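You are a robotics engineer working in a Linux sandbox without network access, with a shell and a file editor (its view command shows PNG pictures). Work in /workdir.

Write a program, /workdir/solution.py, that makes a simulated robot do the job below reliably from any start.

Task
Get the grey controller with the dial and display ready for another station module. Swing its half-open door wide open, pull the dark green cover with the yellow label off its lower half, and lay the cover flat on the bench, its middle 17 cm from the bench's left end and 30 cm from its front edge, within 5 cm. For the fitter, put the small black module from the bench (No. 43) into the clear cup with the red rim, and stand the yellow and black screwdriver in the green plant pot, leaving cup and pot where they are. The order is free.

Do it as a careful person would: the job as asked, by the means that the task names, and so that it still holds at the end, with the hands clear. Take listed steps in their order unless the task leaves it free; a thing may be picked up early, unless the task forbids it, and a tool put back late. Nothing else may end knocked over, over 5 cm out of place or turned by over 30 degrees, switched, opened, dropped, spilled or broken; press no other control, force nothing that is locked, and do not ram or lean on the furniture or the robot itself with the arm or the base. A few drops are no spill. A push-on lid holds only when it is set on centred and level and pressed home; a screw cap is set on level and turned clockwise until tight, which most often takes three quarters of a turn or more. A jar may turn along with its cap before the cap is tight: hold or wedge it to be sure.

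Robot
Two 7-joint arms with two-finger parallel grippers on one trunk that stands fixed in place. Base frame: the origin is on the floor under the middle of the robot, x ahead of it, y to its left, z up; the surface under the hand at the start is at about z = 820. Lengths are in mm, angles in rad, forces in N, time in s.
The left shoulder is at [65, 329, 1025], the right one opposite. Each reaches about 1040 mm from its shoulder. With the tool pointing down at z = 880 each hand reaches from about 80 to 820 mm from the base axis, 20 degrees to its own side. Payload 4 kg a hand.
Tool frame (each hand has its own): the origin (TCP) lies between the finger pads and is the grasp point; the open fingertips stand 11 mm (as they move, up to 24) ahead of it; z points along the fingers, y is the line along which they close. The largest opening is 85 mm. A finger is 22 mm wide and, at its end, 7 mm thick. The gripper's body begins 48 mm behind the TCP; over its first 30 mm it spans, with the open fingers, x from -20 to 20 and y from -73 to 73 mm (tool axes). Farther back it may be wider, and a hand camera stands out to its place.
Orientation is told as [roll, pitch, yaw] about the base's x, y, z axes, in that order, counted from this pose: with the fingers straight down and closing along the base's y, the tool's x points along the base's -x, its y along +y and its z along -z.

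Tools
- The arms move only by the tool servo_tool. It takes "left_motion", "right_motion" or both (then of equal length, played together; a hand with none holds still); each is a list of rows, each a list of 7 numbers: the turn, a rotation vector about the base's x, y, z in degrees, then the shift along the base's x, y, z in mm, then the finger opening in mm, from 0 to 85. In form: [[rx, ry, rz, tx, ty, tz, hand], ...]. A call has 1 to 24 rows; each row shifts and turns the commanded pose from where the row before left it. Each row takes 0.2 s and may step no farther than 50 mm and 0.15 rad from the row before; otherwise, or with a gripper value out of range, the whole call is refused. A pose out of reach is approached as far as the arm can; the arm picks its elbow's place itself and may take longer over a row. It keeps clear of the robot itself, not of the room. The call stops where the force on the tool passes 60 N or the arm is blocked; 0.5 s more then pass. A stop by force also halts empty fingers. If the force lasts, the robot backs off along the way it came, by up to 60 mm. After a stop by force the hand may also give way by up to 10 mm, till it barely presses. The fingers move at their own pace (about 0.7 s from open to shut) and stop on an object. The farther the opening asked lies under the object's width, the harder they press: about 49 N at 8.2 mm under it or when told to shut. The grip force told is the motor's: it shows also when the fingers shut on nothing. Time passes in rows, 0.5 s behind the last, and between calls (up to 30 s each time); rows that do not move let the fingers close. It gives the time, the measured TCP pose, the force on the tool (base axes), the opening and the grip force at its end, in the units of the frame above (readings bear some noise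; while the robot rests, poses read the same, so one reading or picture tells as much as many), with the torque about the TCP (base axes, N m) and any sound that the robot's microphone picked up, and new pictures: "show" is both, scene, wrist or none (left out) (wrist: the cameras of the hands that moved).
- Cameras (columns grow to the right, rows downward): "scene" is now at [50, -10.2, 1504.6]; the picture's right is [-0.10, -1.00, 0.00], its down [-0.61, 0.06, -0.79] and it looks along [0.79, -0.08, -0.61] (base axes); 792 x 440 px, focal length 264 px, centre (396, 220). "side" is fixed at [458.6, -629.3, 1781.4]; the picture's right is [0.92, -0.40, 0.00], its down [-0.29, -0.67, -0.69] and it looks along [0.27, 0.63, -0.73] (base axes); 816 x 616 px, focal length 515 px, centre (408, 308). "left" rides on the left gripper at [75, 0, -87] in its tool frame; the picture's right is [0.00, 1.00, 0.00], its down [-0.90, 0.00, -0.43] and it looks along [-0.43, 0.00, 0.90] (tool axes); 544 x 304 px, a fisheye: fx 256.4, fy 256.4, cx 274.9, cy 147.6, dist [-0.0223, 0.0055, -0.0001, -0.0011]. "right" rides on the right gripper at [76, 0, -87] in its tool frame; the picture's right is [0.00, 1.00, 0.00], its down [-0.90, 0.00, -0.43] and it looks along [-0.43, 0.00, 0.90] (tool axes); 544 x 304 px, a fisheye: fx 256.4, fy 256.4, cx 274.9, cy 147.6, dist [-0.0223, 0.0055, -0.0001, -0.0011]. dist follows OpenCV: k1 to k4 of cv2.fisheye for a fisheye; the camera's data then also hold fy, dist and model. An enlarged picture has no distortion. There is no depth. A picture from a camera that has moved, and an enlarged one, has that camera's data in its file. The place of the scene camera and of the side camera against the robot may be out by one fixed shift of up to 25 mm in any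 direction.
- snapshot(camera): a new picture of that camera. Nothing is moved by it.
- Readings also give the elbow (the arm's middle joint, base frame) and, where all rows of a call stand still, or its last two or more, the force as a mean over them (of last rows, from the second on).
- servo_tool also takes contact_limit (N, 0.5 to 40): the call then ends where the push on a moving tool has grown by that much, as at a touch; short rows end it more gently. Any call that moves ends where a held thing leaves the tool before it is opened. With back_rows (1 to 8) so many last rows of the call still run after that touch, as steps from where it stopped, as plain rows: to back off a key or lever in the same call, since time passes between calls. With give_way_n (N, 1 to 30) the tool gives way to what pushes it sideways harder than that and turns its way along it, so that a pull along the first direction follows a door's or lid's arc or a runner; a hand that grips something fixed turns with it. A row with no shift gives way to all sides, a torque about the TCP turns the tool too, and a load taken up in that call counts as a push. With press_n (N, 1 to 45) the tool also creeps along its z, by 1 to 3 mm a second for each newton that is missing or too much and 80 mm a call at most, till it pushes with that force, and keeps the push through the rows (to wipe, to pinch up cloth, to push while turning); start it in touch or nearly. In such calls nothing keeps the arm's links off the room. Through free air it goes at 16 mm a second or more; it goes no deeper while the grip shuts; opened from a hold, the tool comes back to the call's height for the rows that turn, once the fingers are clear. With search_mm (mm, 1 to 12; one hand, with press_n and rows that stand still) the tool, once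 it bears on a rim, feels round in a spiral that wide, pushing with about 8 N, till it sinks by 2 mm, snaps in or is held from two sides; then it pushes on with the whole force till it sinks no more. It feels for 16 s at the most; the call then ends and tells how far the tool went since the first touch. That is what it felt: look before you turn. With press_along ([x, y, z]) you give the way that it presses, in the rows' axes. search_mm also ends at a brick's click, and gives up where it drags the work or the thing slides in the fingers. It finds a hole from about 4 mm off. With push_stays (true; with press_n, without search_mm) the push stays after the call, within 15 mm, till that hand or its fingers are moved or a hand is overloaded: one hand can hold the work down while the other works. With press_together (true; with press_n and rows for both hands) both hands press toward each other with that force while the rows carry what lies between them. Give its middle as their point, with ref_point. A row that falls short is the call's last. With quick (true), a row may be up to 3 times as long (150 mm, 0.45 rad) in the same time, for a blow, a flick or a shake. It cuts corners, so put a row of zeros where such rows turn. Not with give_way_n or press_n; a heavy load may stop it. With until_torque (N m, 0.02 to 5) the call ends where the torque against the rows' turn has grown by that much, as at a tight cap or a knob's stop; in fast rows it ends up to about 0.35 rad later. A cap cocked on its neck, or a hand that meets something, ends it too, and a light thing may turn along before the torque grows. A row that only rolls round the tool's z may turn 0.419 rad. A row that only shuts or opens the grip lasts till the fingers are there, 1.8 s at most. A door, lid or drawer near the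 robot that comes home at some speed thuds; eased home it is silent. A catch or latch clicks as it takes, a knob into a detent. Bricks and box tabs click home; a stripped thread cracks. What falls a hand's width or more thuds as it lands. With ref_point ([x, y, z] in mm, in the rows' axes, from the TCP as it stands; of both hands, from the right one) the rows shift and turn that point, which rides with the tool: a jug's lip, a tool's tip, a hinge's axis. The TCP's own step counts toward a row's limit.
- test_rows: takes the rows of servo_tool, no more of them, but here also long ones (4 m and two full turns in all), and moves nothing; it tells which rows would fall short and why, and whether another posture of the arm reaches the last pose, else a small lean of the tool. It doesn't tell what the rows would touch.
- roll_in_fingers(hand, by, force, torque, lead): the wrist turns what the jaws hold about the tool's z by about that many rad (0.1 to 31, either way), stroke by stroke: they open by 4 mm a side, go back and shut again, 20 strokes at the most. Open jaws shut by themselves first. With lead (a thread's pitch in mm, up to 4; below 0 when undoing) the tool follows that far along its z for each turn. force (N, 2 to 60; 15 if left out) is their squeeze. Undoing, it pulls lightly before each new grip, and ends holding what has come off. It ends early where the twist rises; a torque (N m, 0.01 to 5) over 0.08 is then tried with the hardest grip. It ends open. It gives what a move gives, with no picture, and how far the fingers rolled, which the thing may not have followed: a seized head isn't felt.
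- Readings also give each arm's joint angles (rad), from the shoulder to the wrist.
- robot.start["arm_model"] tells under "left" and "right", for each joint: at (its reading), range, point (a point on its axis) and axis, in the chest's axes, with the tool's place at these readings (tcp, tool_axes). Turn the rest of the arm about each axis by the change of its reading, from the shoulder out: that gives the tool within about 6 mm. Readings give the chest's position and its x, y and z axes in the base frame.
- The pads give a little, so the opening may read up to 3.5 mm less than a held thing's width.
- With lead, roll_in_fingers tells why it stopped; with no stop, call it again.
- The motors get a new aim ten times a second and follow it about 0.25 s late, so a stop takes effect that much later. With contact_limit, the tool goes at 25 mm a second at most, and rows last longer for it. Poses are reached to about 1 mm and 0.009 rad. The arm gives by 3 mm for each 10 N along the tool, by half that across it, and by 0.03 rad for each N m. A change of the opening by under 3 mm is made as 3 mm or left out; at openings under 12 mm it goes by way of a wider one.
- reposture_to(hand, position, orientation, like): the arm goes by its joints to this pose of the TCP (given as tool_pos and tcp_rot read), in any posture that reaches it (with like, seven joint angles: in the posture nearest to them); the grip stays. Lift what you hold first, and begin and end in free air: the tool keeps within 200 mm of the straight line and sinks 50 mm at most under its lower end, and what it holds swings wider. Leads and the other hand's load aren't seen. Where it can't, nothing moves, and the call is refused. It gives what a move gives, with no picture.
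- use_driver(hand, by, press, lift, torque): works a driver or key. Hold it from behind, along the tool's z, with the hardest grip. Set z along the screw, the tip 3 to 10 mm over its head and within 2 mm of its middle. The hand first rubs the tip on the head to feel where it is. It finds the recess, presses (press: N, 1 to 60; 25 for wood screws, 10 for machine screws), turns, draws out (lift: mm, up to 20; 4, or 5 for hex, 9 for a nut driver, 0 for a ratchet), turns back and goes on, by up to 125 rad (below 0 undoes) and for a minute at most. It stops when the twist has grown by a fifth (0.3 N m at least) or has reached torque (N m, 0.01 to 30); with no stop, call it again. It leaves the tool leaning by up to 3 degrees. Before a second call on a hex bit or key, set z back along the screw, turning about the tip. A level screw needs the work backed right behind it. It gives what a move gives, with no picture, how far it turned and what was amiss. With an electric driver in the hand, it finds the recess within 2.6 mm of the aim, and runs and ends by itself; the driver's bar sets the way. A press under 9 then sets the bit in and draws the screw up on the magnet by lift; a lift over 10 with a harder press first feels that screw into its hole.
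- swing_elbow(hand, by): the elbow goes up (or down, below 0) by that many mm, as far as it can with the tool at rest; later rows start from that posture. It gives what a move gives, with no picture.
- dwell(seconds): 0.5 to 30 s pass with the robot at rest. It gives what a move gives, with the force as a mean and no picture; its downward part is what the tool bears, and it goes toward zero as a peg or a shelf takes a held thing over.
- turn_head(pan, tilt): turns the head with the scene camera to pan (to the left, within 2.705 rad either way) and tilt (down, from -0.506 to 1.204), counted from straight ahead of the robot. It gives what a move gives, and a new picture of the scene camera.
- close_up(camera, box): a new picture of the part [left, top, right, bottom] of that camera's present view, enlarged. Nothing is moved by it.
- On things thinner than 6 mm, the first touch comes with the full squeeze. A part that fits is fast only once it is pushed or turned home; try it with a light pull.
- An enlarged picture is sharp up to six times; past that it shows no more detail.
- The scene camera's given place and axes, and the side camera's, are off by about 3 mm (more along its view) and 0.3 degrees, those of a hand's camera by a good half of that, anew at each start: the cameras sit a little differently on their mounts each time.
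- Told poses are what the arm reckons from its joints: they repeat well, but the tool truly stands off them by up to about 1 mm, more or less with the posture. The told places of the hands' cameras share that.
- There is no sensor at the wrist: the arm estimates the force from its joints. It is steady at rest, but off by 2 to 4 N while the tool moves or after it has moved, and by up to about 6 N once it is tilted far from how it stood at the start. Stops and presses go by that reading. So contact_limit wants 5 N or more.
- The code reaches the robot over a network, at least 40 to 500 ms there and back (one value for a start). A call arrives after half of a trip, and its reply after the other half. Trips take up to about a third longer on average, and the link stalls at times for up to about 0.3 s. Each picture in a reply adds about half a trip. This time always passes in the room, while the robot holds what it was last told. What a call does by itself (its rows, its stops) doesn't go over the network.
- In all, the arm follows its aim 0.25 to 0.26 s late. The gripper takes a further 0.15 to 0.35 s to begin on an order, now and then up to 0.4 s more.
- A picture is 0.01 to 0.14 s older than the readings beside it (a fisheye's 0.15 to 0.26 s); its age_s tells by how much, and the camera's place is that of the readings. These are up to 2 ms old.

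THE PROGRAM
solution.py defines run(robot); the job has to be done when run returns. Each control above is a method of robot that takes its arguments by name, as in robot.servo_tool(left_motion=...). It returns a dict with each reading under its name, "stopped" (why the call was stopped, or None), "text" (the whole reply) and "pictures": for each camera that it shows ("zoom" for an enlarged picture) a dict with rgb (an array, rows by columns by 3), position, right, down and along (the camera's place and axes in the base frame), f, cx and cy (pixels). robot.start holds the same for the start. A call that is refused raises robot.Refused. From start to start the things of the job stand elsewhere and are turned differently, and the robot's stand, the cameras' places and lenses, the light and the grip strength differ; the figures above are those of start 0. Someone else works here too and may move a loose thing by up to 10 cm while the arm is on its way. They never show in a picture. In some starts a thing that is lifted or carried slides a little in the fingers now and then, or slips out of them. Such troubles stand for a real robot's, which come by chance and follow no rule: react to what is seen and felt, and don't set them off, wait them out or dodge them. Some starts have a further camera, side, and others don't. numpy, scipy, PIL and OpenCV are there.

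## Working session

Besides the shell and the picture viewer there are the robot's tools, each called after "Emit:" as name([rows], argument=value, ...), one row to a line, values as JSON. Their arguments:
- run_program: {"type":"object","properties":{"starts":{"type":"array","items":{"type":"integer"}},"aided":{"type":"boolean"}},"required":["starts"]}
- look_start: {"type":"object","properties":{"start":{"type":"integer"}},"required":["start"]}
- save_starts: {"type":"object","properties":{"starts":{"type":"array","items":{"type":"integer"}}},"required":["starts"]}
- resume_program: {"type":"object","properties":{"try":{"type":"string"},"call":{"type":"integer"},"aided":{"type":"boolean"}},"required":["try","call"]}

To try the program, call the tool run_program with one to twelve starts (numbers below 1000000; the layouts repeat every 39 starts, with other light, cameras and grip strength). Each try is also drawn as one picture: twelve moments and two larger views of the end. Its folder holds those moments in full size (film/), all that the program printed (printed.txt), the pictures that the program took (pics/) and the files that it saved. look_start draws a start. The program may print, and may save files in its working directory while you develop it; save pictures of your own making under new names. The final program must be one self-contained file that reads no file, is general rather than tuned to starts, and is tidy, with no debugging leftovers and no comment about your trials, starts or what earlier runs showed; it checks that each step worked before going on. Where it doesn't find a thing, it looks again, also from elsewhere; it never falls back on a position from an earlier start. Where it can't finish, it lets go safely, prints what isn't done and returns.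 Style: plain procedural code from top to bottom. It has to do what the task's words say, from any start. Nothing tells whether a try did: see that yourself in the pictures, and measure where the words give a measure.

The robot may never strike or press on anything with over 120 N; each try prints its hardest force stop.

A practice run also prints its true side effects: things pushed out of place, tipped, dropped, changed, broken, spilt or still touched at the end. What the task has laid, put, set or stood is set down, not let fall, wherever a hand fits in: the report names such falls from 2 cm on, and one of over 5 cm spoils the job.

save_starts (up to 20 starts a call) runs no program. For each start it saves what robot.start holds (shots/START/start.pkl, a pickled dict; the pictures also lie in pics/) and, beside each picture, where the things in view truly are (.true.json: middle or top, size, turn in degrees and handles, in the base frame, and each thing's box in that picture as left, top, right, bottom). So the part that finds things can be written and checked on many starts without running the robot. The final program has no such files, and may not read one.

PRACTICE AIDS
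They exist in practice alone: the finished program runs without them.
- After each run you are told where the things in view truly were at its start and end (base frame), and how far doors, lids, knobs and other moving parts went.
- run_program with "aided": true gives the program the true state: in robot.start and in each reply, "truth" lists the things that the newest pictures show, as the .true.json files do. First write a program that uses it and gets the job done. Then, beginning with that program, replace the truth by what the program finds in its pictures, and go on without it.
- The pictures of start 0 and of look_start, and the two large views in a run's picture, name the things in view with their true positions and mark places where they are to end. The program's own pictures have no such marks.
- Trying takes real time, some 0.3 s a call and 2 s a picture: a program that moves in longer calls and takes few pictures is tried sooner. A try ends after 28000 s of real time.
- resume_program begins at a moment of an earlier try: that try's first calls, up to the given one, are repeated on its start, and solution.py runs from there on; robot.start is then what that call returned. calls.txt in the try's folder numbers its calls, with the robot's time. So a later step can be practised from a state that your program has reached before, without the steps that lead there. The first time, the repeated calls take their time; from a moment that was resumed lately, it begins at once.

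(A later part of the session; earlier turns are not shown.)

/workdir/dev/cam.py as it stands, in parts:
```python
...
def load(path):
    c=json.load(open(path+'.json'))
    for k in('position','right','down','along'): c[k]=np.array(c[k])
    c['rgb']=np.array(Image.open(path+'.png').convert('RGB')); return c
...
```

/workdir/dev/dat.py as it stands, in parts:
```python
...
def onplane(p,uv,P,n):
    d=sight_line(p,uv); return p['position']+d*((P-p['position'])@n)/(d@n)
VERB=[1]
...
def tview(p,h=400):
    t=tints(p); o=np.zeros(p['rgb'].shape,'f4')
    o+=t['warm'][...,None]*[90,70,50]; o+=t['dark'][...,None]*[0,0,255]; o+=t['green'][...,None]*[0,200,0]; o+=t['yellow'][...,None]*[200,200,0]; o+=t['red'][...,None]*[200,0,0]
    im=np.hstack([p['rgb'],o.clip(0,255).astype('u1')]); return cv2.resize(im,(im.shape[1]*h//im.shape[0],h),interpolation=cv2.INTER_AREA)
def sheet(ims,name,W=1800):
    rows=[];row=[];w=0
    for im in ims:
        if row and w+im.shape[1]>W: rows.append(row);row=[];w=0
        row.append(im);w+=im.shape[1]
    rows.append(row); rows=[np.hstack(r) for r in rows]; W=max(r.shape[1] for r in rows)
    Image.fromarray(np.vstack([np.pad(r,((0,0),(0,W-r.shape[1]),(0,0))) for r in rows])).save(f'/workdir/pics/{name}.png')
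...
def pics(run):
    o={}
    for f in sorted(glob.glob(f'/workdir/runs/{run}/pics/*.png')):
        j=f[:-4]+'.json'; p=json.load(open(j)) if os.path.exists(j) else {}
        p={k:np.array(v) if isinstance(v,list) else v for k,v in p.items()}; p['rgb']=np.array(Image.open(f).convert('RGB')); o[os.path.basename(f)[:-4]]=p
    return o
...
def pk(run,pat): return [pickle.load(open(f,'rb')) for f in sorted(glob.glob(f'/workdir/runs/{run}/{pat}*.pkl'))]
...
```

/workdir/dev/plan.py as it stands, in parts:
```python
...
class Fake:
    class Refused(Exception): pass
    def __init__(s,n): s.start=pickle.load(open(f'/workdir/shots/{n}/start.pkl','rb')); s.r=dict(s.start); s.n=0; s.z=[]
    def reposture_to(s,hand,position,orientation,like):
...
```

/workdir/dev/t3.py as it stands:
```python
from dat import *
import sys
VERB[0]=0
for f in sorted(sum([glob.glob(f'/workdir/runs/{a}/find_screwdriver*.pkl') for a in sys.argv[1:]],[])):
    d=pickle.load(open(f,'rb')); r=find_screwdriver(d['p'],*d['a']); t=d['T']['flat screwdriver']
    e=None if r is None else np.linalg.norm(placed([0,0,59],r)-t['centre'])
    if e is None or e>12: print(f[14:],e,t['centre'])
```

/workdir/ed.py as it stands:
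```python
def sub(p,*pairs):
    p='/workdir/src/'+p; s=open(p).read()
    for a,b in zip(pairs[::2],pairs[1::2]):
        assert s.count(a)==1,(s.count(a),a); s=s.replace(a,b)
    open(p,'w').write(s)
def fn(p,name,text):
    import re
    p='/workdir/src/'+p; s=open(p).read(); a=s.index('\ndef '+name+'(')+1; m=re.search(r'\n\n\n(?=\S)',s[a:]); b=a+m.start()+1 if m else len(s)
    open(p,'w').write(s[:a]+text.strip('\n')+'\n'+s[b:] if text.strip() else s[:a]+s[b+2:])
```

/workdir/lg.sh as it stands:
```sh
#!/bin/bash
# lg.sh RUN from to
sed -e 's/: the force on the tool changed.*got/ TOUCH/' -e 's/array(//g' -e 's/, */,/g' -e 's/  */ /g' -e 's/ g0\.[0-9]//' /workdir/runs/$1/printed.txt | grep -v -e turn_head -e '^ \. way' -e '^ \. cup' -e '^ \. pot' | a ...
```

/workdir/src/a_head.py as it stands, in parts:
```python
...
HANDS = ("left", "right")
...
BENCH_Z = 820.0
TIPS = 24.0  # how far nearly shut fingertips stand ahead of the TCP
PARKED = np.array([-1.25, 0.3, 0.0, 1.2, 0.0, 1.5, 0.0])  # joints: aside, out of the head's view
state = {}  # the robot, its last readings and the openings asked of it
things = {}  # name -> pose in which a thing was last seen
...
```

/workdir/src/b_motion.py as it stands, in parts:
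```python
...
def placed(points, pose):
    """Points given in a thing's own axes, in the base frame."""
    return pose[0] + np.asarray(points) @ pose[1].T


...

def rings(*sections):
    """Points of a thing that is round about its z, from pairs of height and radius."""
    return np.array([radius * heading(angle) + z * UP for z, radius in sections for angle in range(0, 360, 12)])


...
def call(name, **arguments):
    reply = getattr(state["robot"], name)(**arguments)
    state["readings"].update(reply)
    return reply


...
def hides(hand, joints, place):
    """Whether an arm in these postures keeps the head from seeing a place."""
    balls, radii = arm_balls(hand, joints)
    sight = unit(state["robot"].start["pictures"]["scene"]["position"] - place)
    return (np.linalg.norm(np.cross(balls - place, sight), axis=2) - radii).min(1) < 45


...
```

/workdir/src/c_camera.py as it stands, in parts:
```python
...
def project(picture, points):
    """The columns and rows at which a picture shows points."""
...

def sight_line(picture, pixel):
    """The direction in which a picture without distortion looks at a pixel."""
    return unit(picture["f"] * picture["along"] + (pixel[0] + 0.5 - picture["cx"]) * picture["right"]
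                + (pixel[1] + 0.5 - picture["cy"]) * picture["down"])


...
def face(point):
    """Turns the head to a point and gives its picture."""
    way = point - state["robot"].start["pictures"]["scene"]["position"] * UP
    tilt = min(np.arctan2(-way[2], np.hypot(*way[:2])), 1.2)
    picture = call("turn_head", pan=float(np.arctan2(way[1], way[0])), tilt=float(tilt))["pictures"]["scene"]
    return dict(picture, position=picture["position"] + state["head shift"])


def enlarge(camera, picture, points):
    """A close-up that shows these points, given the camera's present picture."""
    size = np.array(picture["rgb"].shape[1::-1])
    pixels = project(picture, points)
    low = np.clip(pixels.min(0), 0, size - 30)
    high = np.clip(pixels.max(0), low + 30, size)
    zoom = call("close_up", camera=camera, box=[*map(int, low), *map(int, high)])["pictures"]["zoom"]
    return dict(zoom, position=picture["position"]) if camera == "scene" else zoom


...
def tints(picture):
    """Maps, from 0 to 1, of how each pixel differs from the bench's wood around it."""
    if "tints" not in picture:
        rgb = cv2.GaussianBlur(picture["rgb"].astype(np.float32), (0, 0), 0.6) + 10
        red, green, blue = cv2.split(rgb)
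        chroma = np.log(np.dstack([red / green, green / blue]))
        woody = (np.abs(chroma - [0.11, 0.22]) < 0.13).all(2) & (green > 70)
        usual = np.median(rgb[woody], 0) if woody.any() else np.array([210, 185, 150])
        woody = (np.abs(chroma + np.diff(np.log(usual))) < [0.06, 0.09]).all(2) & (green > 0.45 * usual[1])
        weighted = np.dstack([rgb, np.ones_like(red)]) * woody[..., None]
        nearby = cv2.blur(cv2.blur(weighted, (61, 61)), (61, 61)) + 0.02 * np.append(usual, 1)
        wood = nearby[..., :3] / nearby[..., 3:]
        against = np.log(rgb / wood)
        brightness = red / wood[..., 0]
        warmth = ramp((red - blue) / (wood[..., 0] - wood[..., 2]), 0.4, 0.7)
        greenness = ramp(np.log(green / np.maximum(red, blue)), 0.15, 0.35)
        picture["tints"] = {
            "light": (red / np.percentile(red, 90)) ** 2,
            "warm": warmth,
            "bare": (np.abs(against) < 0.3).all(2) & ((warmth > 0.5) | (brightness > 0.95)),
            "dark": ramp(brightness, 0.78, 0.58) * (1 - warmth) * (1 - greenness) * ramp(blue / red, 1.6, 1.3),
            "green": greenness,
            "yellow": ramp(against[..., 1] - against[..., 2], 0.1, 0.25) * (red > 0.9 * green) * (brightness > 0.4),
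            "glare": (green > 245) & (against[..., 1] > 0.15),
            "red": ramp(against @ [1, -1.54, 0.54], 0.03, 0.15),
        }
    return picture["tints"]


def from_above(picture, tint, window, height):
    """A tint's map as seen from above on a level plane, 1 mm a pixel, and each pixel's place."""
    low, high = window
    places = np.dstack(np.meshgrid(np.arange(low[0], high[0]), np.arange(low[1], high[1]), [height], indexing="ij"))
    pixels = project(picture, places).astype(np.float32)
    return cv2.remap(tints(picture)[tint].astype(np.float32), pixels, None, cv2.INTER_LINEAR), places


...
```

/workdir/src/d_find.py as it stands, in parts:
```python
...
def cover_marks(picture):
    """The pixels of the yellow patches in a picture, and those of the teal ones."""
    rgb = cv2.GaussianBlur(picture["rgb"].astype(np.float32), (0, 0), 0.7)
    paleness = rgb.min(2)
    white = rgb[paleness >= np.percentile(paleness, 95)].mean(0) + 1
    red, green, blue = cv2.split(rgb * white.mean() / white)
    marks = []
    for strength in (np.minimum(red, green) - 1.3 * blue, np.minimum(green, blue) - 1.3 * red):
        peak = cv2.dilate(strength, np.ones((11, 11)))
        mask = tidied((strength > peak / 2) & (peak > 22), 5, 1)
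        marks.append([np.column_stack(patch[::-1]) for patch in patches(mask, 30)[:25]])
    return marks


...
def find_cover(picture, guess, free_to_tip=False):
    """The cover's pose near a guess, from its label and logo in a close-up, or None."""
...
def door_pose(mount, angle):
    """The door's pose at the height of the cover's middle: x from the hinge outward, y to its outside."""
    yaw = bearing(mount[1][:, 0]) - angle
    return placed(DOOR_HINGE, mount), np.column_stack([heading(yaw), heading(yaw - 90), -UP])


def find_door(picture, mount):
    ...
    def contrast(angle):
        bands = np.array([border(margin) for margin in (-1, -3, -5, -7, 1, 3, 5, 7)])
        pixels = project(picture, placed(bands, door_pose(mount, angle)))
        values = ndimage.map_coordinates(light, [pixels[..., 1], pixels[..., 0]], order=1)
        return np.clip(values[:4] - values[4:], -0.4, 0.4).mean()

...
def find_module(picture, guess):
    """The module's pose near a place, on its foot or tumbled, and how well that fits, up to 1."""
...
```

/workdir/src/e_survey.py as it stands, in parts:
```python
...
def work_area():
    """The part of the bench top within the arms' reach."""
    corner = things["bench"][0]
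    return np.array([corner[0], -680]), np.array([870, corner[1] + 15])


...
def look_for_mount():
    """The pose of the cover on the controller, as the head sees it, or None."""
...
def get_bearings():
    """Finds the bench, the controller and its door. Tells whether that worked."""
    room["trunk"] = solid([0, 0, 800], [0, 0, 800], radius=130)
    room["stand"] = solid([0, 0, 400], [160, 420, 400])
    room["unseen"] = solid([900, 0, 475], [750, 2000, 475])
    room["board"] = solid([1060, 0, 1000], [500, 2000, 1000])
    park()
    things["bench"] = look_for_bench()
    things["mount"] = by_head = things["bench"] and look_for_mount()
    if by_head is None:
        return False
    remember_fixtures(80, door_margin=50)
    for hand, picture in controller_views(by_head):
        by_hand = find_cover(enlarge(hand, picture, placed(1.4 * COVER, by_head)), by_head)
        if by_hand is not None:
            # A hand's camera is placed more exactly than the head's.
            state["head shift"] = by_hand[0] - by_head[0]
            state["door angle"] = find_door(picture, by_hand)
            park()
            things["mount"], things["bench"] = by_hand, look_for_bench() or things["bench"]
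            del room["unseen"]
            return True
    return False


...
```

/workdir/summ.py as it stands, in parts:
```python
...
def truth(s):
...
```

Emit:
run_program(starts=[17,21,22,23,24,26,27,28], aided=true)

```text
start 17: the program ran to its end; ended at 463 s after 203 calls; force stops 0; side effects: none; picture: runs/013_start17/film.png
truly, at the start (base frame, mm): controller door middle [725.0, 199.0, 1277.0], turned to 80.0 degrees (shut 0.0, open 165.0); terminal cover middle [874.0, 20.0, 1224.0], turned -90.0 degrees; bench top top [565.0, -430.0, 820.0], turned -90.0 degrees; station module middle [613.0, 125.0, 837.0], turned -82.0 degrees; catch cup middle [685.0, 7.0, 868.0], turned -140.0 degrees; flat screwdriver middle [281.0, 42.0, 835.0], turned 48.0 degrees; plastic plant pot middle [464.0, -211.0, 880.0], turned 168.0 degrees; door latch middle [603.0, 184.0, 1258.0], turned to 0.0 degrees (shut 90.0, open 0.0); sponge middle [330.0, -550.0, 836.0]; block battery middle [616.0, -199.0, 828.0], turned -70.0 degrees; catch cup middle [655.0, -560.0, 868.0], turned -90.0 degrees
truly, at the end (base frame, mm): controller door middle [839.0, 357.0, 1277.0], turned to 160.4 degrees (shut 0.0, open 165.0); terminal cover middle [492.0, 165.0, 829.0], turned -90.0 degrees; bench top top [565.0, -430.0, 820.0], turned -90.0 degrees; station module middle [613.0, 125.0, 837.0], turned -82.0 degrees; catch cup middle [685.0, 7.0, 868.0], turned -140.0 degrees; flat screwdriver middle [486.0, -178.0, 926.0], turned -119.0 degrees; plastic plant pot middle [464.0, -211.0, 880.0], turned 168.0 degrees; insulating tape middle [300.0, -750.0, 829.0], turned -90.0 degrees; cross screwdriver middle [270.0, -1000.0, 835.0], turned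 -90.0 degrees; sponge middle [330.0, -550.0, 836.0]; barbed elbow middle [487.0, -852.0, 831.0], turned -90.0 degrees; barbed tee middle [487.0, -918.0, 831.0], turned -90.0 degrees; pipe offcut middle [500.0, -710.0, 828.0], turned -60.0 degrees; samples tray middle [510.0, -890.0, 840.0], turned -90.0 degrees
truly, parts that move: controller door turns from 0 (shut) to 165 (open) degrees: 80 at the start, 80 to 160.4 on the way, 160.4 at the end; door latch turns from 90 (shut) to 0 (open) degrees: 0 at the start, 0 to 0 on the way, 0 at the end; station one bleed lever turns from 0 (shut) to 90 (open) degrees: 0 at the start, 0 to 0 on the way, 0 at the end; drip timer door turns from 0 (shut) to 115 (open) degrees: 0 at the start, 0 to 0 on the way, 0 at the end; rain bypass switch slides from 0 (shut) to 13 (open) mm: -0 at the start, -0 to -0 on the way, -0 at the end; controller dial turns from 0 (shut) to 315 (open) degrees: 0 at the start, 0 to 0 on the way, 0 at the end; receiver antenna turns from 0 (shut) to 90 (open) degrees: 0 at the start, 0 to 0 on the way, 0 at the end; controller start button slides from 0 (shut) to 2 (open) mm: -0 at the start, -0 to -0 on the way, -0 at the end

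start 21: the program ran to its end; ended at 282 s after 122 calls; force stops 0; side effects: none; picture: runs/013_start21/film.png
truly, at the start (base frame, mm): controller door middle [725.0, 99.0, 1277.0], turned to 80.0 degrees (shut 0.0, open 165.0); terminal cover middle [874.0, -80.0, 1224.0], turned -90.0 degrees; bench top top [565.0, -530.0, 820.0], turned -90.0 degrees; station module middle [613.0, 25.0, 837.0], turned -82.0 degrees; catch cup middle [504.0, -203.0, 868.0], turned -12.0 degrees; flat screwdriver middle [324.0, -302.0, 835.0], turned -87.0 degrees; plastic plant pot middle [543.0, -432.0, 880.0], turned 27.0 degrees; door latch middle [603.0, 84.0, 1258.0], turned to 0.0 degrees (shut 90.0, open 0.0); block battery middle [616.0, -299.0, 828.0], turned -70.0 degrees; sponge middle [330.0, -650.0, 836.0]
truly, at the end (base frame, mm): controller door middle [842.0, 258.0, 1277.0], turned to 161.2 degrees (shut 0.0, open 165.0); terminal cover middle [495.0, 66.0, 829.0], turned -90.0 degrees; bench top top [565.0, -530.0, 820.0], turned -90.0 degrees; station module middle [508.0, -203.0, 841.0], turned 8.0 degrees; catch cup middle [507.0, -199.0, 868.0], turned -15.0 degrees; flat screwdriver middle [568.0, -461.0, 926.0], turned 116.0 degrees; plastic plant pot middle [543.0, -432.0, 880.0], turned 27.0 degrees; insulating tape middle [300.0, -850.0, 829.0], turned -90.0 degrees; sponge middle [330.0, -650.0, 836.0]; pipe offcut middle [500.0, -810.0, 828.0], turned -60.0 degrees; cross screwdriver middle [270.0, -1100.0, 835.0], turned -90.0 degrees; barbed elbow middle [487.0, -952.0, 831.0], turned -90.0 degrees
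truly, parts that move: controller door turns from 0 (shut) to 165 (open) degrees: 80 at the start, 80 to 161.2 on the way, 161.2 at the end; door latch turns from 90 (shut) to 0 (open) degrees: 0 at the start, 0 to 0 on the way, 0 at the end; station one bleed lever turns from 0 (shut) to 90 (open) degrees: 0 at the start, 0 to 0 on the way, 0 at the end; drip timer door turns from 0 (shut) to 115 (open) degrees: 0 at the start, 0 to 0 on the way, 0 at the end; rain bypass switch slides from 0 (shut) to 13 (open) mm: -0 at the start, -0 to -0 on the way, -0 at the end; station three bleed lever turns from 0 (shut) to 90 (open) degrees: 0 at the start, 0 to 0 on the way, 0 at the end; controller dial turns from 0 (shut) to 315 (open) degrees: 0 at the start, 0 to 0 on the way, 0 at the end; receiver antenna turns from 0 (shut) to 90 (open) degrees: 0 at the start, 0 to 0 on the way, 0 at the end

start 22: the program ran to its end; ended at 356 s after 150 calls; force stops 0; side effects: none; picture: runs/013_start22/film.png
truly, at the start (base frame, mm): controller door middle [725.0, 149.0, 1277.0], turned to 80.0 degrees (shut 0.0, open 165.0); terminal cover middle [874.0, -30.0, 1224.0], turned -90.0 degrees; station module middle [613.0, 75.0, 837.0], turned -82.0 degrees; catch cup middle [534.0, -128.0, 868.0], turned -160.0 degrees; flat screwdriver middle [387.0, -129.0, 835.0], turned 69.0 degrees; plastic plant pot middle [517.0, -384.0, 880.0], turned -38.0 degrees; door latch middle [603.0, 134.0, 1258.0], turned to 0.0 degrees (shut 90.0, open 0.0); block battery middle [616.0, -249.0, 828.0], turned -70.0 degrees; sponge middle [330.0, -600.0, 836.0]
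truly, at the end (base frame, mm): controller door middle [840.0, 307.0, 1277.0], turned to 160.7 degrees (shut 0.0, open 165.0); terminal cover middle [495.0, 116.0, 829.0], turned -90.0 degrees; bench top top [565.0, -480.0, 820.0], turned -90.0 degrees; station module middle [537.0, -131.0, 835.0], turned 29.0 degrees; catch cup middle [535.0, -129.0, 868.0], turned -159.0 degrees; flat screwdriver middle [482.0, -365.0, 923.0], turned -26.0 degrees; plastic plant pot middle [517.0, -384.0, 880.0], turned -38.0 degrees; insulating tape middle [300.0, -800.0, 829.0], turned -90.0 degrees; sponge middle [330.0, -600.0, 836.0]; cross screwdriver middle [270.0, -1050.0, 835.0], turned -90.0 degrees; barbed elbow middle [487.0, -902.0, 831.0], turned -90.0 degrees; pipe offcut middle [500.0, -760.0, 828.0], turned -60.0 degrees; barbed tee middle [487.0, -968.0, 831.0], turned -90.0 degrees
truly, parts that move: controller door turns from 0 (shut) to 165 (open) degrees: 80 at the start, 80 to 160.7 on the way, 160.7 at the end; door latch turns from 90 (shut) to 0 (open) degrees: 0 at the start, 0 to 0 on the way, 0 at the end; controller dial turns from 0 (shut) to 315 (open) degrees: 0 at the start, 0 to 0 on the way, 0 at the end; drip timer door turns from 0 (shut) to 115 (open) degrees: 0 at the start, 0 to 0 on the way, 0 at the end; receiver antenna turns from 0 (shut) to 90 (open) degrees: 0 at the start, 0 to 0 on the way, 0 at the end; station one bleed lever turns from 0 (shut) to 90 (open) degrees: 0 at the start, 0 to 0 on the way, 0 at the end; controller start button slides from 0 (shut) to 2 (open) mm: -0 at the start, -0 to -0 on the way, -0 at the end; next button slides from 0 (shut) to 2 (open) mm: -0 at the start, -0 to -0 on the way, -0 at the end

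start 23: the program ran to its end; ended at 305 s after 122 calls; force stops 0; side effects: none; picture: runs/013_start23/film.png
truly, at the start (base frame, mm): controller door middle [725.0, 99.0, 1277.0], turned to 80.0 degrees (shut 0.0, open 165.0); terminal cover middle [874.0, -80.0, 1224.0], turned -90.0 degrees; bench top top [565.0, -530.0, 820.0], turned -90.0 degrees; station module middle [613.0, 25.0, 837.0], turned -82.0 degrees; catch cup middle [590.0, -148.0, 868.0], turned -132.0 degrees; flat screwdriver middle [347.0, -159.0, 835.0], turned 113.0 degrees; plastic plant pot middle [577.0, -461.0, 880.0], turned -156.0 degrees; door latch middle [603.0, 84.0, 1258.0], turned to 0.0 degrees (shut 90.0, open 0.0); block battery middle [616.0, -299.0, 828.0], turned -70.0 degrees; sponge middle [330.0, -650.0, 836.0]
truly, at the end (base frame, mm): controller door middle [841.0, 257.0, 1277.0], turned to 160.8 degrees (shut 0.0, open 165.0); terminal cover middle [490.0, 65.0, 829.0], turned -91.0 degrees; bench top top [565.0, -530.0, 820.0], turned -90.0 degrees; station module middle [588.0, -152.0, 841.0], turned -7.0 degrees; catch cup middle [593.0, -150.0, 868.0], turned -132.0 degrees; flat screwdriver middle [578.0, -501.0, 926.0], turned 93.0 degrees; plastic plant pot middle [577.0, -461.0, 880.0], turned -156.0 degrees; insulating tape middle [300.0, -850.0, 829.0], turned -90.0 degrees; sponge middle [330.0, -650.0, 836.0]; pipe offcut middle [500.0, -810.0, 828.0], turned -60.0 degrees; cross screwdriver middle [270.0, -1100.0, 835.0], turned -90.0 degrees; barbed elbow middle [487.0, -952.0, 831.0], turned -90.0 degrees
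truly, parts that move: controller door turns from 0 (shut) to 165 (open) degrees: 80 at the start, 80 to 160.8 on the way, 160.8 at the end; door latch turns from 90 (shut) to 0 (open) degrees: 0 at the start, 0 to 0 on the way, 0 at the end; controller dial turns from 0 (shut) to 315 (open) degrees: 0 at the start, 0 to 0 on the way, 0 at the end; drip timer door turns from 0 (shut) to 115 (open) degrees: 0 at the start, 0 to 0 on the way, 0 at the end; receiver antenna turns from 0 (shut) to 90 (open) degrees: 0 at the start, 0 to 0 on the way, 0 at the end; station one bleed lever turns from 0 (shut) to 90 (open) degrees: 0 at the start, 0 to 0 on the way, 0 at the end; controller start button slides from 0 (shut) to 2 (open) mm: -0 at the start, -0 to -0 on the way, -0 at the end; next button slides from 0 (shut) to 2 (open) mm: -0 at the start, -0 to -0 on the way, -0 at the end

start 24: the program ran to its end; ended at 322 s after 126 calls; force stops 0; side effects: none; picture: runs/013_start24/film.png
truly, at the start (base frame, mm): controller door middle [775.0, 199.0, 1277.0], turned to 80.0 degrees (shut 0.0, open 165.0); terminal cover middle [924.0, 20.0, 1224.0], turned -90.0 degrees; bench top top [615.0, -430.0, 820.0], turned -90.0 degrees; station module middle [663.0, 125.0, 837.0], turned -82.0 degrees; catch cup middle [706.0, -40.0, 868.0], turned 34.0 degrees; flat screwdriver middle [411.0, 39.0, 835.0], turned -76.0 degrees; plastic plant pot middle [513.0, -437.0, 880.0], turned -155.0 degrees; door latch middle [653.0, 184.0, 1258.0], turned to 0.0 degrees (shut 90.0, open 0.0); sponge middle [380.0, -550.0, 836.0]; block battery middle [666.0, -199.0, 828.0], turned -70.0 degrees
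truly, at the end (base frame, mm): controller door middle [892.0, 358.0, 1277.0], turned to 161.4 degrees (shut 0.0, open 165.0); terminal cover middle [544.0, 167.0, 829.0], turned -90.0 degrees; bench top top [615.0, -430.0, 820.0], turned -90.0 degrees; station module middle [707.0, -44.0, 841.0], turned -62.0 degrees; catch cup middle [709.0, -40.0, 868.0], turned 32.0 degrees; flat screwdriver middle [550.0, -416.0, 927.0], turned -155.0 degrees; plastic plant pot middle [515.0, -436.0, 880.0], turned -155.0 degrees; insulating tape middle [350.0, -750.0, 829.0], turned -90.0 degrees; cross screwdriver middle [320.0, -1000.0, 835.0], turned -90.0 degrees; sponge middle [380.0, -550.0, 836.0]; barbed elbow middle [537.0, -852.0, 831.0], turned -90.0 degrees
truly, parts that move: controller door turns from 0 (shut) to 165 (open) degrees: 80 at the start, 80 to 161.4 on the way, 161.4 at the end; door latch turns from 90 (shut) to 0 (open) degrees: 0 at the start, 0 to 0 on the way, 0 at the end; station one bleed lever turns from 0 (shut) to 90 (open) degrees: 0 at the start, 0 to 0 on the way, 0 at the end; drip timer door turns from 0 (shut) to 115 (open) degrees: 0 at the start, 0 to 0 on the way, 0 at the end; controller dial turns from 0 (shut) to 315 (open) degrees: 0 at the start, 0 to 0 on the way, 0 at the end; receiver antenna turns from 0 (shut) to 90 (open) degrees: 0 at the start, 0 to 0 on the way, 0 at the end; station three bleed lever turns from 0 (shut) to 90 (open) degrees: 0 at the start, 0 to 0 on the way, 0 at the end; controller start button slides from 0 (shut) to 2 (open) mm: -0 at the start, -0 to -0 on the way, -0 at the end

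start 26: the program ran to its end; ended at 307 s after 124 calls; force stops 0; side effects: none; picture: runs/013_start26/film.png
truly, at the start (base frame, mm): controller door middle [725.0, 149.0, 1277.0], turned to 80.0 degrees (shut 0.0, open 165.0); terminal cover middle [874.0, -30.0, 1224.0], turned -90.0 degrees; bench top top [565.0, -480.0, 820.0], turned -90.0 degrees; station module middle [613.0, 75.0, 837.0], turned -82.0 degrees; catch cup middle [564.0, -58.0, 868.0], turned -52.0 degrees; flat screwdriver middle [336.0, -259.0, 835.0], turned -96.0 degrees; plastic plant pot middle [568.0, -389.0, 880.0], turned -113.0 degrees; door latch middle [603.0, 134.0, 1258.0], turned to 0.0 degrees (shut 90.0, open 0.0); block battery middle [616.0, -249.0, 828.0], turned -70.0 degrees; sponge middle [330.0, -600.0, 836.0]
truly, at the end (base frame, mm): controller door middle [838.0, 307.0, 1277.0], turned to 159.9 degrees (shut 0.0, open 165.0); terminal cover middle [490.0, 114.0, 829.0], turned -90.0 degrees; bench top top [565.0, -480.0, 820.0], turned -90.0 degrees; station module middle [560.0, -53.0, 841.0], turned 174.0 degrees; catch cup middle [565.0, -56.0, 868.0], turned -52.0 degrees; flat screwdriver middle [584.0, -396.0, 913.0], turned 149.0 degrees; plastic plant pot middle [567.0, -389.0, 880.0], turned -113.0 degrees; insulating tape middle [300.0, -800.0, 829.0], turned -90.0 degrees; sponge middle [330.0, -600.0, 836.0]; cross screwdriver middle [270.0, -1050.0, 835.0], turned -90.0 degrees; barbed elbow middle [487.0, -902.0, 831.0], turned -90.0 degrees; pipe offcut middle [500.0, -760.0, 828.0], turned -60.0 degrees; barbed tee middle [487.0, -968.0, 831.0], turned -90.0 degrees
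truly, parts that move: controller door turns from 0 (shut) to 165 (open) degrees: 80 at the start, 80 to 159.9 on the way, 159.9 at the end; door latch turns from 90 (shut) to 0 (open) degrees: 0 at the start, 0 to 0 on the way, 0 at the end; drip timer door turns from 0 (shut) to 115 (open) degrees: 0 at the start, 0 to 0 on the way, 0 at the end; controller dial turns from 0 (shut) to 315 (open) degrees: 0 at the start, 0 to 0 on the way, 0 at the end; station one bleed lever turns from 0 (shut) to 90 (open) degrees: 0 at the start, 0 to 0 on the way, 0 at the end; controller start button slides from 0 (shut) to 2 (open) mm: -0 at the start, -0 to -0 on the way, -0 at the end; receiver antenna turns from 0 (shut) to 90 (open) degrees: 0 at the start, 0 to 0 on the way, 0 at the end; next button slides from 0 (shut) to 2 (open) mm: -0 at the start, -0 to -0 on the way, -0 at the end

start 27: the program ran to its end; ended at 333 s after 137 calls; force stops 0; side effects: none; picture: runs/013_start27/film.png
truly, at the start (base frame, mm): controller door middle [775.0, 199.0, 1277.0], turned to 80.0 degrees (shut 0.0, open 165.0); terminal cover middle [924.0, 20.0, 1224.0], turned -90.0 degrees; bench top top [615.0, -430.0, 820.0], turned -90.0 degrees; station module middle [663.0, 125.0, 837.0], turned -82.0 degrees; catch cup middle [744.0, -38.0, 868.0], turned 5.0 degrees; flat screwdriver middle [412.0, -82.0, 835.0], turned 46.0 degrees; plastic plant pot middle [577.0, -380.0, 880.0], turned -83.0 degrees; door latch middle [653.0, 184.0, 1258.0], turned to 0.0 degrees (shut 90.0, open 0.0); sponge middle [380.0, -550.0, 836.0]; block battery middle [666.0, -199.0, 828.0], turned -70.0 degrees
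truly, at the end (base frame, mm): controller door middle [890.0, 357.0, 1277.0], turned to 160.7 degrees (shut 0.0, open 165.0); terminal cover middle [540.0, 163.0, 829.0], turned -90.0 degrees; bench top top [615.0, -430.0, 820.0], turned -90.0 degrees; station module middle [744.0, -38.0, 841.0], turned -109.0 degrees; catch cup middle [748.0, -39.0, 868.0], turned 3.0 degrees; flat screwdriver middle [598.0, -419.0, 930.0], turned 118.0 degrees; plastic plant pot middle [577.0, -381.0, 880.0], turned -83.0 degrees; insulating tape middle [350.0, -750.0, 829.0], turned -90.0 degrees; cross screwdriver middle [320.0, -1000.0, 835.0], turned -90.0 degrees; sponge middle [380.0, -550.0, 836.0]; barbed elbow middle [537.0, -852.0, 831.0], turned -90.0 degrees
truly, parts that move: controller door turns from 0 (shut) to 165 (open) degrees: 80 at the start, 80 to 160.7 on the way, 160.7 at the end; door latch turns from 90 (shut) to 0 (open) degrees: 0 at the start, 0 to 0 on the way, 0 at the end; station one bleed lever turns from 0 (shut) to 90 (open) degrees: 0 at the start, 0 to 0 on the way, 0 at the end; drip timer door turns from 0 (shut) to 115 (open) degrees: 0 at the start, 0 to 0 on the way, 0 at the end; rain bypass switch slides from 0 (shut) to 13 (open) mm: -0 at the start, -0 to -0 on the way, -0 at the end; controller dial turns from 0 (shut) to 315 (open) degrees: 0 at the start, 0 to 0 on the way, 0 at the end; receiver antenna turns from 0 (shut) to 90 (open) degrees: 0 at the start, 0 to 0 on the way, 0 at the end; rain sensor test pin slides from 0 (shut) to 4 (open) mm: -0 at the start, -0 to -0 on the way, -0 at the end

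start 28: the program ran to its end; ended at 302 s after 123 calls; force stops 0; side effects: none; picture: runs/013_start28/film.png
truly, at the start (base frame, mm): controller door middle [725.0, 149.0, 1277.0], turned to 80.0 degrees (shut 0.0, open 165.0); terminal cover middle [874.0, -30.0, 1224.0], turned -90.0 degrees; bench top top [565.0, -480.0, 820.0], turned -90.0 degrees; station module middle [613.0, 75.0, 837.0], turned -82.0 degrees; catch cup middle [645.0, -82.0, 868.0], turned -8.0 degrees; flat screwdriver middle [389.0, 167.0, 835.0], turned 86.0 degrees; plastic plant pot middle [472.0, -487.0, 880.0], turned -86.0 degrees; door latch middle [603.0, 134.0, 1258.0], turned to 0.0 degrees (shut 90.0, open 0.0); block battery middle [616.0, -249.0, 828.0], turned -70.0 degrees; sponge middle [330.0, -600.0, 836.0]
truly, at the end (base frame, mm): controller door middle [839.0, 307.0, 1277.0], turned to 160.2 degrees (shut 0.0, open 165.0); terminal cover middle [488.0, 116.0, 829.0], turned -90.0 degrees; bench top top [565.0, -480.0, 820.0], turned -90.0 degrees; station module middle [650.0, -82.0, 835.0], turned 164.0 degrees; catch cup middle [647.0, -83.0, 868.0], turned -9.0 degrees; flat screwdriver middle [505.0, -465.0, 927.0], turned -150.0 degrees; plastic plant pot middle [472.0, -487.0, 880.0], turned -85.0 degrees; insulating tape middle [300.0, -800.0, 829.0], turned -90.0 degrees; sponge middle [330.0, -600.0, 836.0]; cross screwdriver middle [270.0, -1050.0, 835.0], turned -90.0 degrees; barbed elbow middle [487.0, -902.0, 831.0], turned -90.0 degrees; pipe offcut middle [500.0, -760.0, 828.0], turned -60.0 degrees; barbed tee middle [487.0, -968.0, 831.0], turned -90.0 degrees
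truly, parts that move: controller door turns from 0 (shut) to 165 (open) degrees: 80 at the start, 80 to 160.2 on the way, 160.2 at the end; door latch turns from 90 (shut) to 0 (open) degrees: 0 at the start, 0 to 0 on the way, 0 at the end; drip timer door turns from 0 (shut) to 115 (open) degrees: 0 at the start, 0 to 0 on the way, 0 at the end; rain bypass switch slides from 0 (shut) to 13 (open) mm: -0 at the start, -0 to -0 on the way, -0 at the end; controller dial turns from 0 (shut) to 315 (open) degrees: 0 at the start, 0 to 0 on the way, 0 at the end; station one bleed lever turns from 0 (shut) to 90 (open) degrees: 0 at the start, 0 to 0 on the way, 0 at the end; receiver antenna turns from 0 (shut) to 90 (open) degrees: 0 at the start, 0 to 0 on the way, 0 at the end; program slider slides from 0 (shut) to 20 (open) mm: 0 at the start, 0 to 0 on the way, 0 at the end
```

```bash
cd /workdir && python3 ev.py '013_*'
```

```text
013_start17 D25 M39 M51 M63 M75 S89 C117 M145 M158 M171 M184 n=203 ['Not done: put the module into the cup'] cup7 pot6 scr8 mod6 cov6 | 12:refused 14:refused
013_start21 D23 M40 S65 C91 n=122 ['All done.'] cup6 pot8 scr8 mod7 cov6 | 9:refused 11:refused 14:dq0.79 15:dq0.79 16:dq0.79 32:dq2.71
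013_start22 D22 M37 M54 S80 C111 n=150 ['All done.'] cup3 pot3 scr146 mod7 cov4 | 9:refused 11:refused 48:left
013_start23 D23 M40 S64 C90 n=122 ['All done.'] cup2 pot4 scr5 mod12 cov2 | 10:refused 12:refused
013_start24 D24 M45 S67 C94 n=126 ['All done.'] cup4 pot6 scr9 mod7 cov4 | 11:refused 13:refused 24:refused 26:refused 28:refused
013_start26 D23 M39 S64 C90 n=124 ['All done.'] cup1 pot3 scr6 mod7 cov2 | 10:refused 12:refused
013_start27 D24 M45 S67 S79 C106 n=137 ['All done.'] cup3 pot5 scr5 mod7 cov3 | 11:refused 13:refused 24:refused 26:refused 28:refused
013_start28 D22 M38 S60 C89 n=123 ['All done.'] cup5 pot4 scr5 mod5 cov3 | 11:refused
```

```bash
cd /workdir && ./lg.sh 013_start17 42 47 | grep -e module | cut -c1-150; ./lg.sh 013_start21 9 36 | grep -v -e SEEN -e '^ T' -e close_up | cut -c1-100; grep -B3 -A1 'SEEN screwdriver.*ERR.*1[0-9][0-9]\.' runs/013_start22/printed.txt | cut -c1-150|head -12; cd dev; cat > t5.py <<'E'
from dat import *
sheet([tview(pk('013_start17','find_module_04')[0]['p'],300),tview(pk('013_start17','find_screwdriver_09')[0]['p'],300)],'v1',1900)
E
python3 -W ignore t5.py
```

```text
 . module [636.9 124.77 837. ] [(11376,[0.62])),(13691,[0.64])),(16816,[0.64,0.73]))] 1.36
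== put_module_in_cup -> None 12
== module_is_in_cup
 [9] 29.8 repos r p[593.0,-407.2,1154.5] w85.2 F[1.4,-1.4,-1.3] dq 0.03 
 !! reposture_to it found no way there; nothing moved
 [11] 32.8 repos r p[685.9,-278.7,1194.5] w85.2 F[1.2,-1.8,-2.1] dq 0.02 
 !! reposture_to it found no way there; nothing moved
 [13] 34.6 repos r p[710.6,-248.4,1211.6] w85.2 F[1.9,-2.1,-2.8] dq 0.01 
 [14] 37.3 repos r p[735.1,-222.7,1217.1] w85.2 F[1.8,-3.8,-2.8] dq 0.79 
 [15] 38.8 repos r p[735.2,-222.9,1216.8] w85.2 F[1.7,-4.0,-2.8] dq 0.79 
 [16] 40.5 repos r p[735.2,-222.9,1216.8] w85.2 F[1.7,-3.9,-2.8] dq 0.79 
 . choose 1 ('right',2.0,7.0,[-0.59,0.72,-0.54,1.59,-1.81,1.08,2.43]))
 [17] snapshot right
 [19] 46.6 repos r p[552.0,-494.0,1171.8] w85.2 F[0.7,-0.6,-0.6] dq 0.04 
 [20] 50.6 repos r p[212.7,-786.6,1142.9] w85.2 F[0.4,-0.3,-0.7] dq 0.03 
 . bench [200.17 111.7 ]
== bearings True goal [494.75 73.73 823. ] mount [ 883.36 -73.95 1224.82] shift [ 5.48 18.59 8.93] 7
 . driver [ 325.32 -240.36 835.5 ] [0.67 0.82 0.44 2.47] [0.78 0.47]
== door_is_open
 . door 78.5
== door_is_open -> False 8
== open_door
 . choose 36 ('left',2.0,18.2,[ 0.99,0.53,-0.41,1.27,1.75,1.73,-0.19]))
 [24] 60.2 repos l p[465.2,179.2,1141.8] w85.2 F[0.4,0.6,0.3] dq 0.02 
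 [25] 62.1 repos l p[311.5,-7.7,1155.5] w85.2 F[1.1,0.9,0.6] dq 0.02 
 [26] 66.5 repos l p[522.9,-42.1,1329.9] w85.2 F[0.2,4.2,0.9] dq 0.02 
 . choose 1 ('left',2.0,9.9,[ 1. ,0.53,-0.39,1.27,1.73,1.72,-0.19]))
 [27] 68.7 servo l p[523.1,-42.0,1329.7] w0.0 g33.0 F[0.1,4.3,0.9] 
 [28] 74.1 servo l p[603.9,134.3,1329.4] w0.0 g32.8 F[-1.7,2.6,3.8] 
 [29] 79.5 servo l p[728.9,331.7,1330.0] w0.0 g32.7 F[-1.4,2.3,3.3] 
 [30] 81.3 servo l p[783.8,356.5,1329.6] w0.0 g33.0 F[-1.8,2.8,2.2] 
 [31] 83.0 servo l p[684.7,338.7,1330.2] w0.0 g33.5 F[0.6,2.9,3.5] 
== open_door -> None 9
== door_is_open
 [32] 91.4 repos l p[264.1,476.2,1367.7] w0.0 g33.1 F[-0.7,4.9,1.3] dq 2.71 
 [33] 97.2 repos l p[32.8,738.5,1480.1] w0.0 g33.3 F[-0.7,3.6,1.6] dq 0.07 
 [34] 100.2 repos l p[-35.9,831.7,1381.1] w0.0 g33.5 F[1.8,3.5,0.7] dq 0.03 
 [35] 104.2 repos l p[213.4,786.4,1142.3] w0.0 g33.1 F[0.0,1.2,0.9] dq 0.01 
  . driver [ 586.47 -442.58  835.5 ] [ 0.19  0.74 -0.24  0.24] [0.43 0.26]
  . driver [ 586.53 -442.66  835.5 ] [ 0.18  0.74 -0.23  0.24] [0.42 0.26]
  . driver [ 586.96 -444.18  835.5 ] [ 0.21 -0.06  0.66  0.22] [0.29 0.19]
  SEEN screwdriver [ 627.7 -486.8  835.5] ERR [ 145.7 -121.8  -87.5]
  SEEN cover [496.5 116.5 829. ] ERR [1.5 0.5 0. ]
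```

View /workdir/pics/v1.png

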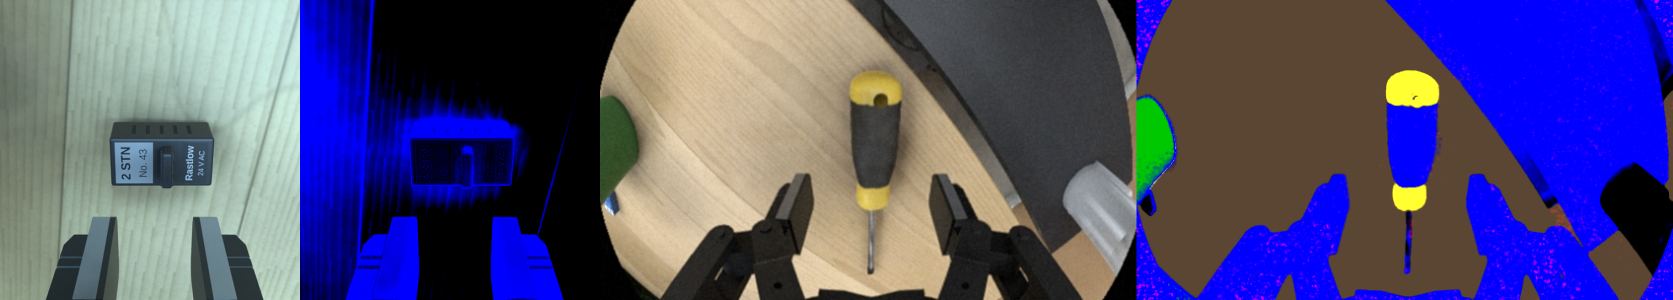

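```bash
cd /workdir; cd dev; cat > t6.py <<'E'
from dat import *
from summ import truth
def woodc(p,G):
    g=np.array([[x,y,820.] for x in np.arange(G[0]-280,G[0]+250,8) for y in np.arange(-500,G[1]+160,8)])
    px=project(p,g); h,w=p['rgb'].shape[:2]; ok=(px>0).all(1)&(px<[w-1,h-1]).all(1)&((g-p['position'])@p['along']>0)
    if ok.sum()<50: return None
    c=p['rgb'][px[ok,1].astype(int),px[ok,0].astype(int)].astype(float)+10; c=c[c[:,1]>=np.median(c[:,1])]
    m=np.median(c,0); return np.r_[-100*np.diff(np.log(m)),m[1]].round().astype(int)
def Gof(n):
    piv=np.array(truth(n%39)['controller door']['pivot']); return np.array([piv[0]-386,piv[1]-40,820.])
R={}
for n in range(40):
    S=pickle.load(open(f'/workdir/shots/{n}/start.pkl','rb'))
    for c in ('scene','left','right'):
        p={k:np.array(v) if isinstance(v,list) else v for k,v in S['pictures'][c].items()}; R.setdefault(c,[]).append(woodc(p,Gof(n)))
for c in R: print(c,np.percentile(R[c],[0,10,50,90,100],axis=0).T.round().tolist())
for run,n in (('013_start17',17),('013_start22',22)):
    print(run,' '.join(f"{k[:5]}{woodc(p,Gof(n))}" for k,p in list(pics(run).items())[:34] if 'position' in p and 'side' not in k and woodc(p,Gof(n)) is not None).replace('  ',' '))
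E
python3 -W ignore t6.py
```

```text
scene [[4.0, 9.0, 12.0, 15.0, 16.0], [15.0, 18.0, 21.0, 23.0, 25.0], [161.0, 164.0, 194.0, 227.0, 251.0]]
left [[-13.0, 1.0, 8.0, 12.0, 14.0], [7.0, 14.0, 18.0, 22.0, 23.0], [154.0, 205.0, 232.0, 257.0, 264.0]]
right [[2.0, 6.0, 10.0, 13.0, 16.0], [14.0, 16.0, 19.0, 23.0, 24.0], [157.0, 180.0, 217.0, 244.0, 260.0]]
013_start17 000_l[-13  7 217] 000_r[ 10 18 200] 000_s[ 12 21 166] 010_s[ 13 19 204] 011_s[ 13 19 180] 031_s[ 13 19 204] 032_s[ 12 19 204] 033_z[ 11 18 232] 049_s[ 14 21 152] 051_s[ 12 19 205] 052_z[ 11 18 233] 053_z[ 12 19 207] 059_l[-13  7 198] 060_z[-13  7 201] 066_s[ 12 19 205] 067_z[ 11 18 233] 068_z[ 12 19 207] 074_l[-13  8 181] 075_z[-13  7 198] 080_s[ 12 19 205] 081_z[ 11 19 233] 082_z[ 12 19 207] 088_l[-13  8 174] 089_z[-12  7 204] 094_s[ 12 19 205] 095_z[ 11 19 233] 096_z[ 13 19 207] 102_l[-13  7 183]
013_start22 000_l[ 6 18 249] 000_r[ 6 22 249] 000_s[ 9 19 227] 007_s[ 10 19 217] 008_s[ 11 23 167] 026_s[ 9 19 225] 027_s[ 9 19 225] 028_z[ 5 17 251] 045_s[ 13 24 143] 047_s[ 9 19 226] 048_z[ 5 16 252] 049_z[ 7 18 235] 056_r[ 11 23 237] 057_z[ 1 19 263] 068_s[ 8 19 227] 069_z[ 5 16 252] 070_z[ 8 17 232] 076_r[ 8 22 245] 077_z[ 6 19 249] 079_r[ 7 22 246] 081_z[ 5 20 253] 089_r[ 8 24 245] 098_s[ 8 19 227] 099_z[ 5 16 252] 100_s[ 8 19 227] 101_z[ 5 16 252] 107_r[ 3 23 257] 115_s[ 9 18 228]
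```

```bash
cd /workdir && python3 - <<'E'
from ed import *
fn('c_camera.py','look','''
def learn_colour_casts(places):
    """Notes for each camera the gains that give wood its usual hue, from places on the bench."""
    for camera in ("scene", *HANDS):
        picture = state["robot"].start["pictures"][camera]
        colours = cv2.remap(picture["rgb"], project(picture, places).astype(np.float32), None, cv2.INTER_LINEAR)
        brightest = colours.max(2)
        wood = colours[(brightest > 0.6 * np.percentile(brightest, 97)) & (brightest < 248)]
        if len(wood) > 50:
            gains[camera] = (WOOD / WOOD[1] / np.median(wood / (wood[:, 1:2] + 0.1), 0)).astype(np.float32)


def take(name, camera, **arguments):
    """Has a picture taken, and corrects its colour cast and, for the head, its camera's place."""
    pictures = call(name, **arguments)["pictures"]
    picture = pictures["zoom" if name == "close_up" else camera]
    return dict(picture, rgb=picture["rgb"] * gains.get(camera, np.ones(3, np.float32)),
                position=picture["position"] + state["head shift"] * (camera == "scene"))


def look(camera):
    return corrected(call("snapshot", camera=camera)["pictures"][camera], camera)
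''')
fn('c_camera.py','take','''
def corrected(picture, camera):
    """A picture without its camera's colour cast and, for the head, with the camera's true place."""
    return dict(picture, rgb=(picture["rgb"] * gains.get(camera, 1.0)).astype(np.float32),
                position=picture["position"] + state["head shift"] * (camera == "scene"))
''')
sub('c_camera.py','''(WOOD / WOOD[1] / np.median(wood / (wood[:, 1:2] + 0.1), 0)).astype(np.float32)''','''WOOD / WOOD[1] / np.median(wood / (wood[:, 1:2] + 0.1), 0)''',
'''    picture = call("turn_head", pan=float(np.arctan2(way[1], way[0])), tilt=float(tilt))["pictures"]["scene"]
    return dict(picture, position=picture["position"] + state["head shift"])
''','''    reply = call("turn_head", pan=float(np.arctan2(way[1], way[0])), tilt=float(tilt))
    return corrected(reply["pictures"]["scene"], "scene")
''','''    zoom = call("close_up", camera=camera, box=[*map(int, low), *map(int, high)])["pictures"]["zoom"]
    return dict(zoom, position=picture["position"]) if camera == "scene" else zoom
''','''    reply = call("close_up", camera=camera, box=[*map(int, low), *map(int, high)])
    return corrected(reply["pictures"]["zoom"], camera)
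''','''(np.abs(chroma - [0.11, 0.22]) < 0.13).all(2)''','''(np.abs(chroma + np.diff(np.log(WOOD + 10))) < [0.16, 0.13]).all(2)''',
'''else np.array([210, 185, 150])''','''else WOOD''')
sub('a_head.py','''TIPS = 24.0''','''WOOD = np.array([205.0, 182.0, 147.0])  # the bench top's colour to a camera without a cast
TIPS = 24.0''','''dice =''','''gains = {}  # camera -> factors for red, green and blue
dice =''')
sub('d_find.py','''    rgb = cv2.GaussianBlur(picture["rgb"].astype(np.float32), (0, 0), 0.7)
    paleness = rgb.min(2)
    white = rgb[paleness >= np.percentile(paleness, 95)].mean(0) + 1
    red, green, blue = cv2.split(rgb * white.mean() / white)
''','''    red, green, blue = cv2.split(cv2.GaussianBlur(picture["rgb"].astype(np.float32), (0, 0), 0.7))
''')
sub('c_camera.py','''    low, high = window
    places = np.dstack(np.meshgrid(np.arange(low[0], high[0]), np.arange(low[1], high[1]), [height], indexing="ij"))
    pixels = project(picture, places).astype(np.float32)
    return cv2.remap(tints(picture)[tint].astype(np.float32), pixels, None, cv2.INTER_LINEAR), places
''','''    places = level_grid(window, height)
    return sampled(picture, tints(picture)[tint], places), places
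''','''def sight_line(''','''def sampled(picture, values, places):
    """What a map of a picture's size holds where the picture shows a grid of places."""
    return cv2.remap(values.astype(np.float32), project(picture, places).astype(np.float32), None, cv2.INTER_LINEAR)


def sight_line(''','''        colours = cv2.remap(picture["rgb"], project(picture, places).astype(np.float32), None, cv2.INTER_LINEAR)
''','''        colours = sampled(picture, picture["rgb"], places)
''')
sub('b_motion.py','''def rings(''','''def level_grid(window, height):
    """Places 1 mm apart at one height; a window is a pair of their least and greatest x and y."""
    return np.dstack(np.meshgrid(*map(np.arange, *window), [height], indexing="ij"))


def rings(''')
sub('d_find.py','''        pixels = project(picture, placed(bands, door_pose(mount, angle)))
        values = ndimage.map_coordinates(light, [pixels[..., 1], pixels[..., 0]], order=1)
''','''        values = sampled(picture, light, placed(bands, door_pose(mount, angle)))
''')
sub('e_survey.py','''    things["mount"] = by_head = things["bench"] and look_for_mount()
    if by_head is None:
''','''    if things["bench"] is None:
        return False
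    learn_colour_casts(level_grid(work_area(), BENCH_Z)[20::5, :-30:5])
    things["mount"] = by_head = look_for_mount()
    if by_head is None:
''')
E
cd dev; cat > t7.py <<'E'
from dat import *
from summ import truth
class R: pass
o=[]
for n in range(40):
    R.start=pickle.load(open(f'/workdir/shots/{n}/start.pkl','rb')); state['robot']=R; gains.clear()
    piv=np.array(truth(n%39)['controller door']['pivot']); G=np.array([piv[0]-386,piv[1]-40,820.]); things['bench']=(G+[-300,170,0],np.eye(3))
    learn_colour_casts(level_grid(work_area(), BENCH_Z)[20::5, :-30:5]); o.append([gains[c][[0,2]] for c in ('scene','left','right')])
    if n==17:
        state['head shift']=np.zeros(3); print(100*gains['left'])
        for d in pk('013_start17','find_module_04')[:1]: print(find_module(corrected(d['p'],'left'),*d['a']))
        for d in pk('012_start17','find_cover_015'): print(find_cover(corrected(d['p'],'left'),*d['a'])[0])
print(np.percentile(100*np.array(o),[0,5,50,95,100],axis=0).reshape(5,-1))
E
python3 -W ignore t7.py; OMP_NUM_THREADS=1 python3 -W ignore t3.py '013_start22'
```

```text
[128.9 100.1  87.1]
      . module [614.5 125.4 837. ] [(9499, array([0.5])), (16380, array([0.8])), (19498, array([0.8, 0.7]))] -0.02
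((array([614.5, 125.4, 837. ]), array([[ 1. , -0.1, -0.2],
       [ 0.1,  1. , -0. ],
       [ 0.2,  0. ,  1. ]])), np.float64(0.7283961963754879))
[ 879.8   20.4 1224.1]
[[ 94.8  96.1  94.5  87.1  94.1  95.7]
 [ 95.3  98.4  97.1  95.2  94.6  96.8]
 [ 97.9 102.  100.5 100.2  98.9 101. ]
 [101.3 105.1 107.6 103.2 102.8 105. ]
 [107.2 107.1 128.9 103.8 106.4 107.5]]
013_start22/find_screwdriver_102_039.pkl None [482.0, -365.0, 923.0]
013_start22/find_screwdriver_111_044.pkl None [482.0, -365.0, 923.0]
013_start22/find_screwdriver_137_049.pkl 208.7444119036033 [482.0, -365.0, 923.0]
013_start22/find_screwdriver_139_053.pkl None [482.0, -365.0, 923.0]
013_start22/find_screwdriver_141_058.pkl None [482.0, -365.0, 923.0]
013_start22/find_screwdriver_150_063.pkl None [482.0, -365.0, 923.0]
```

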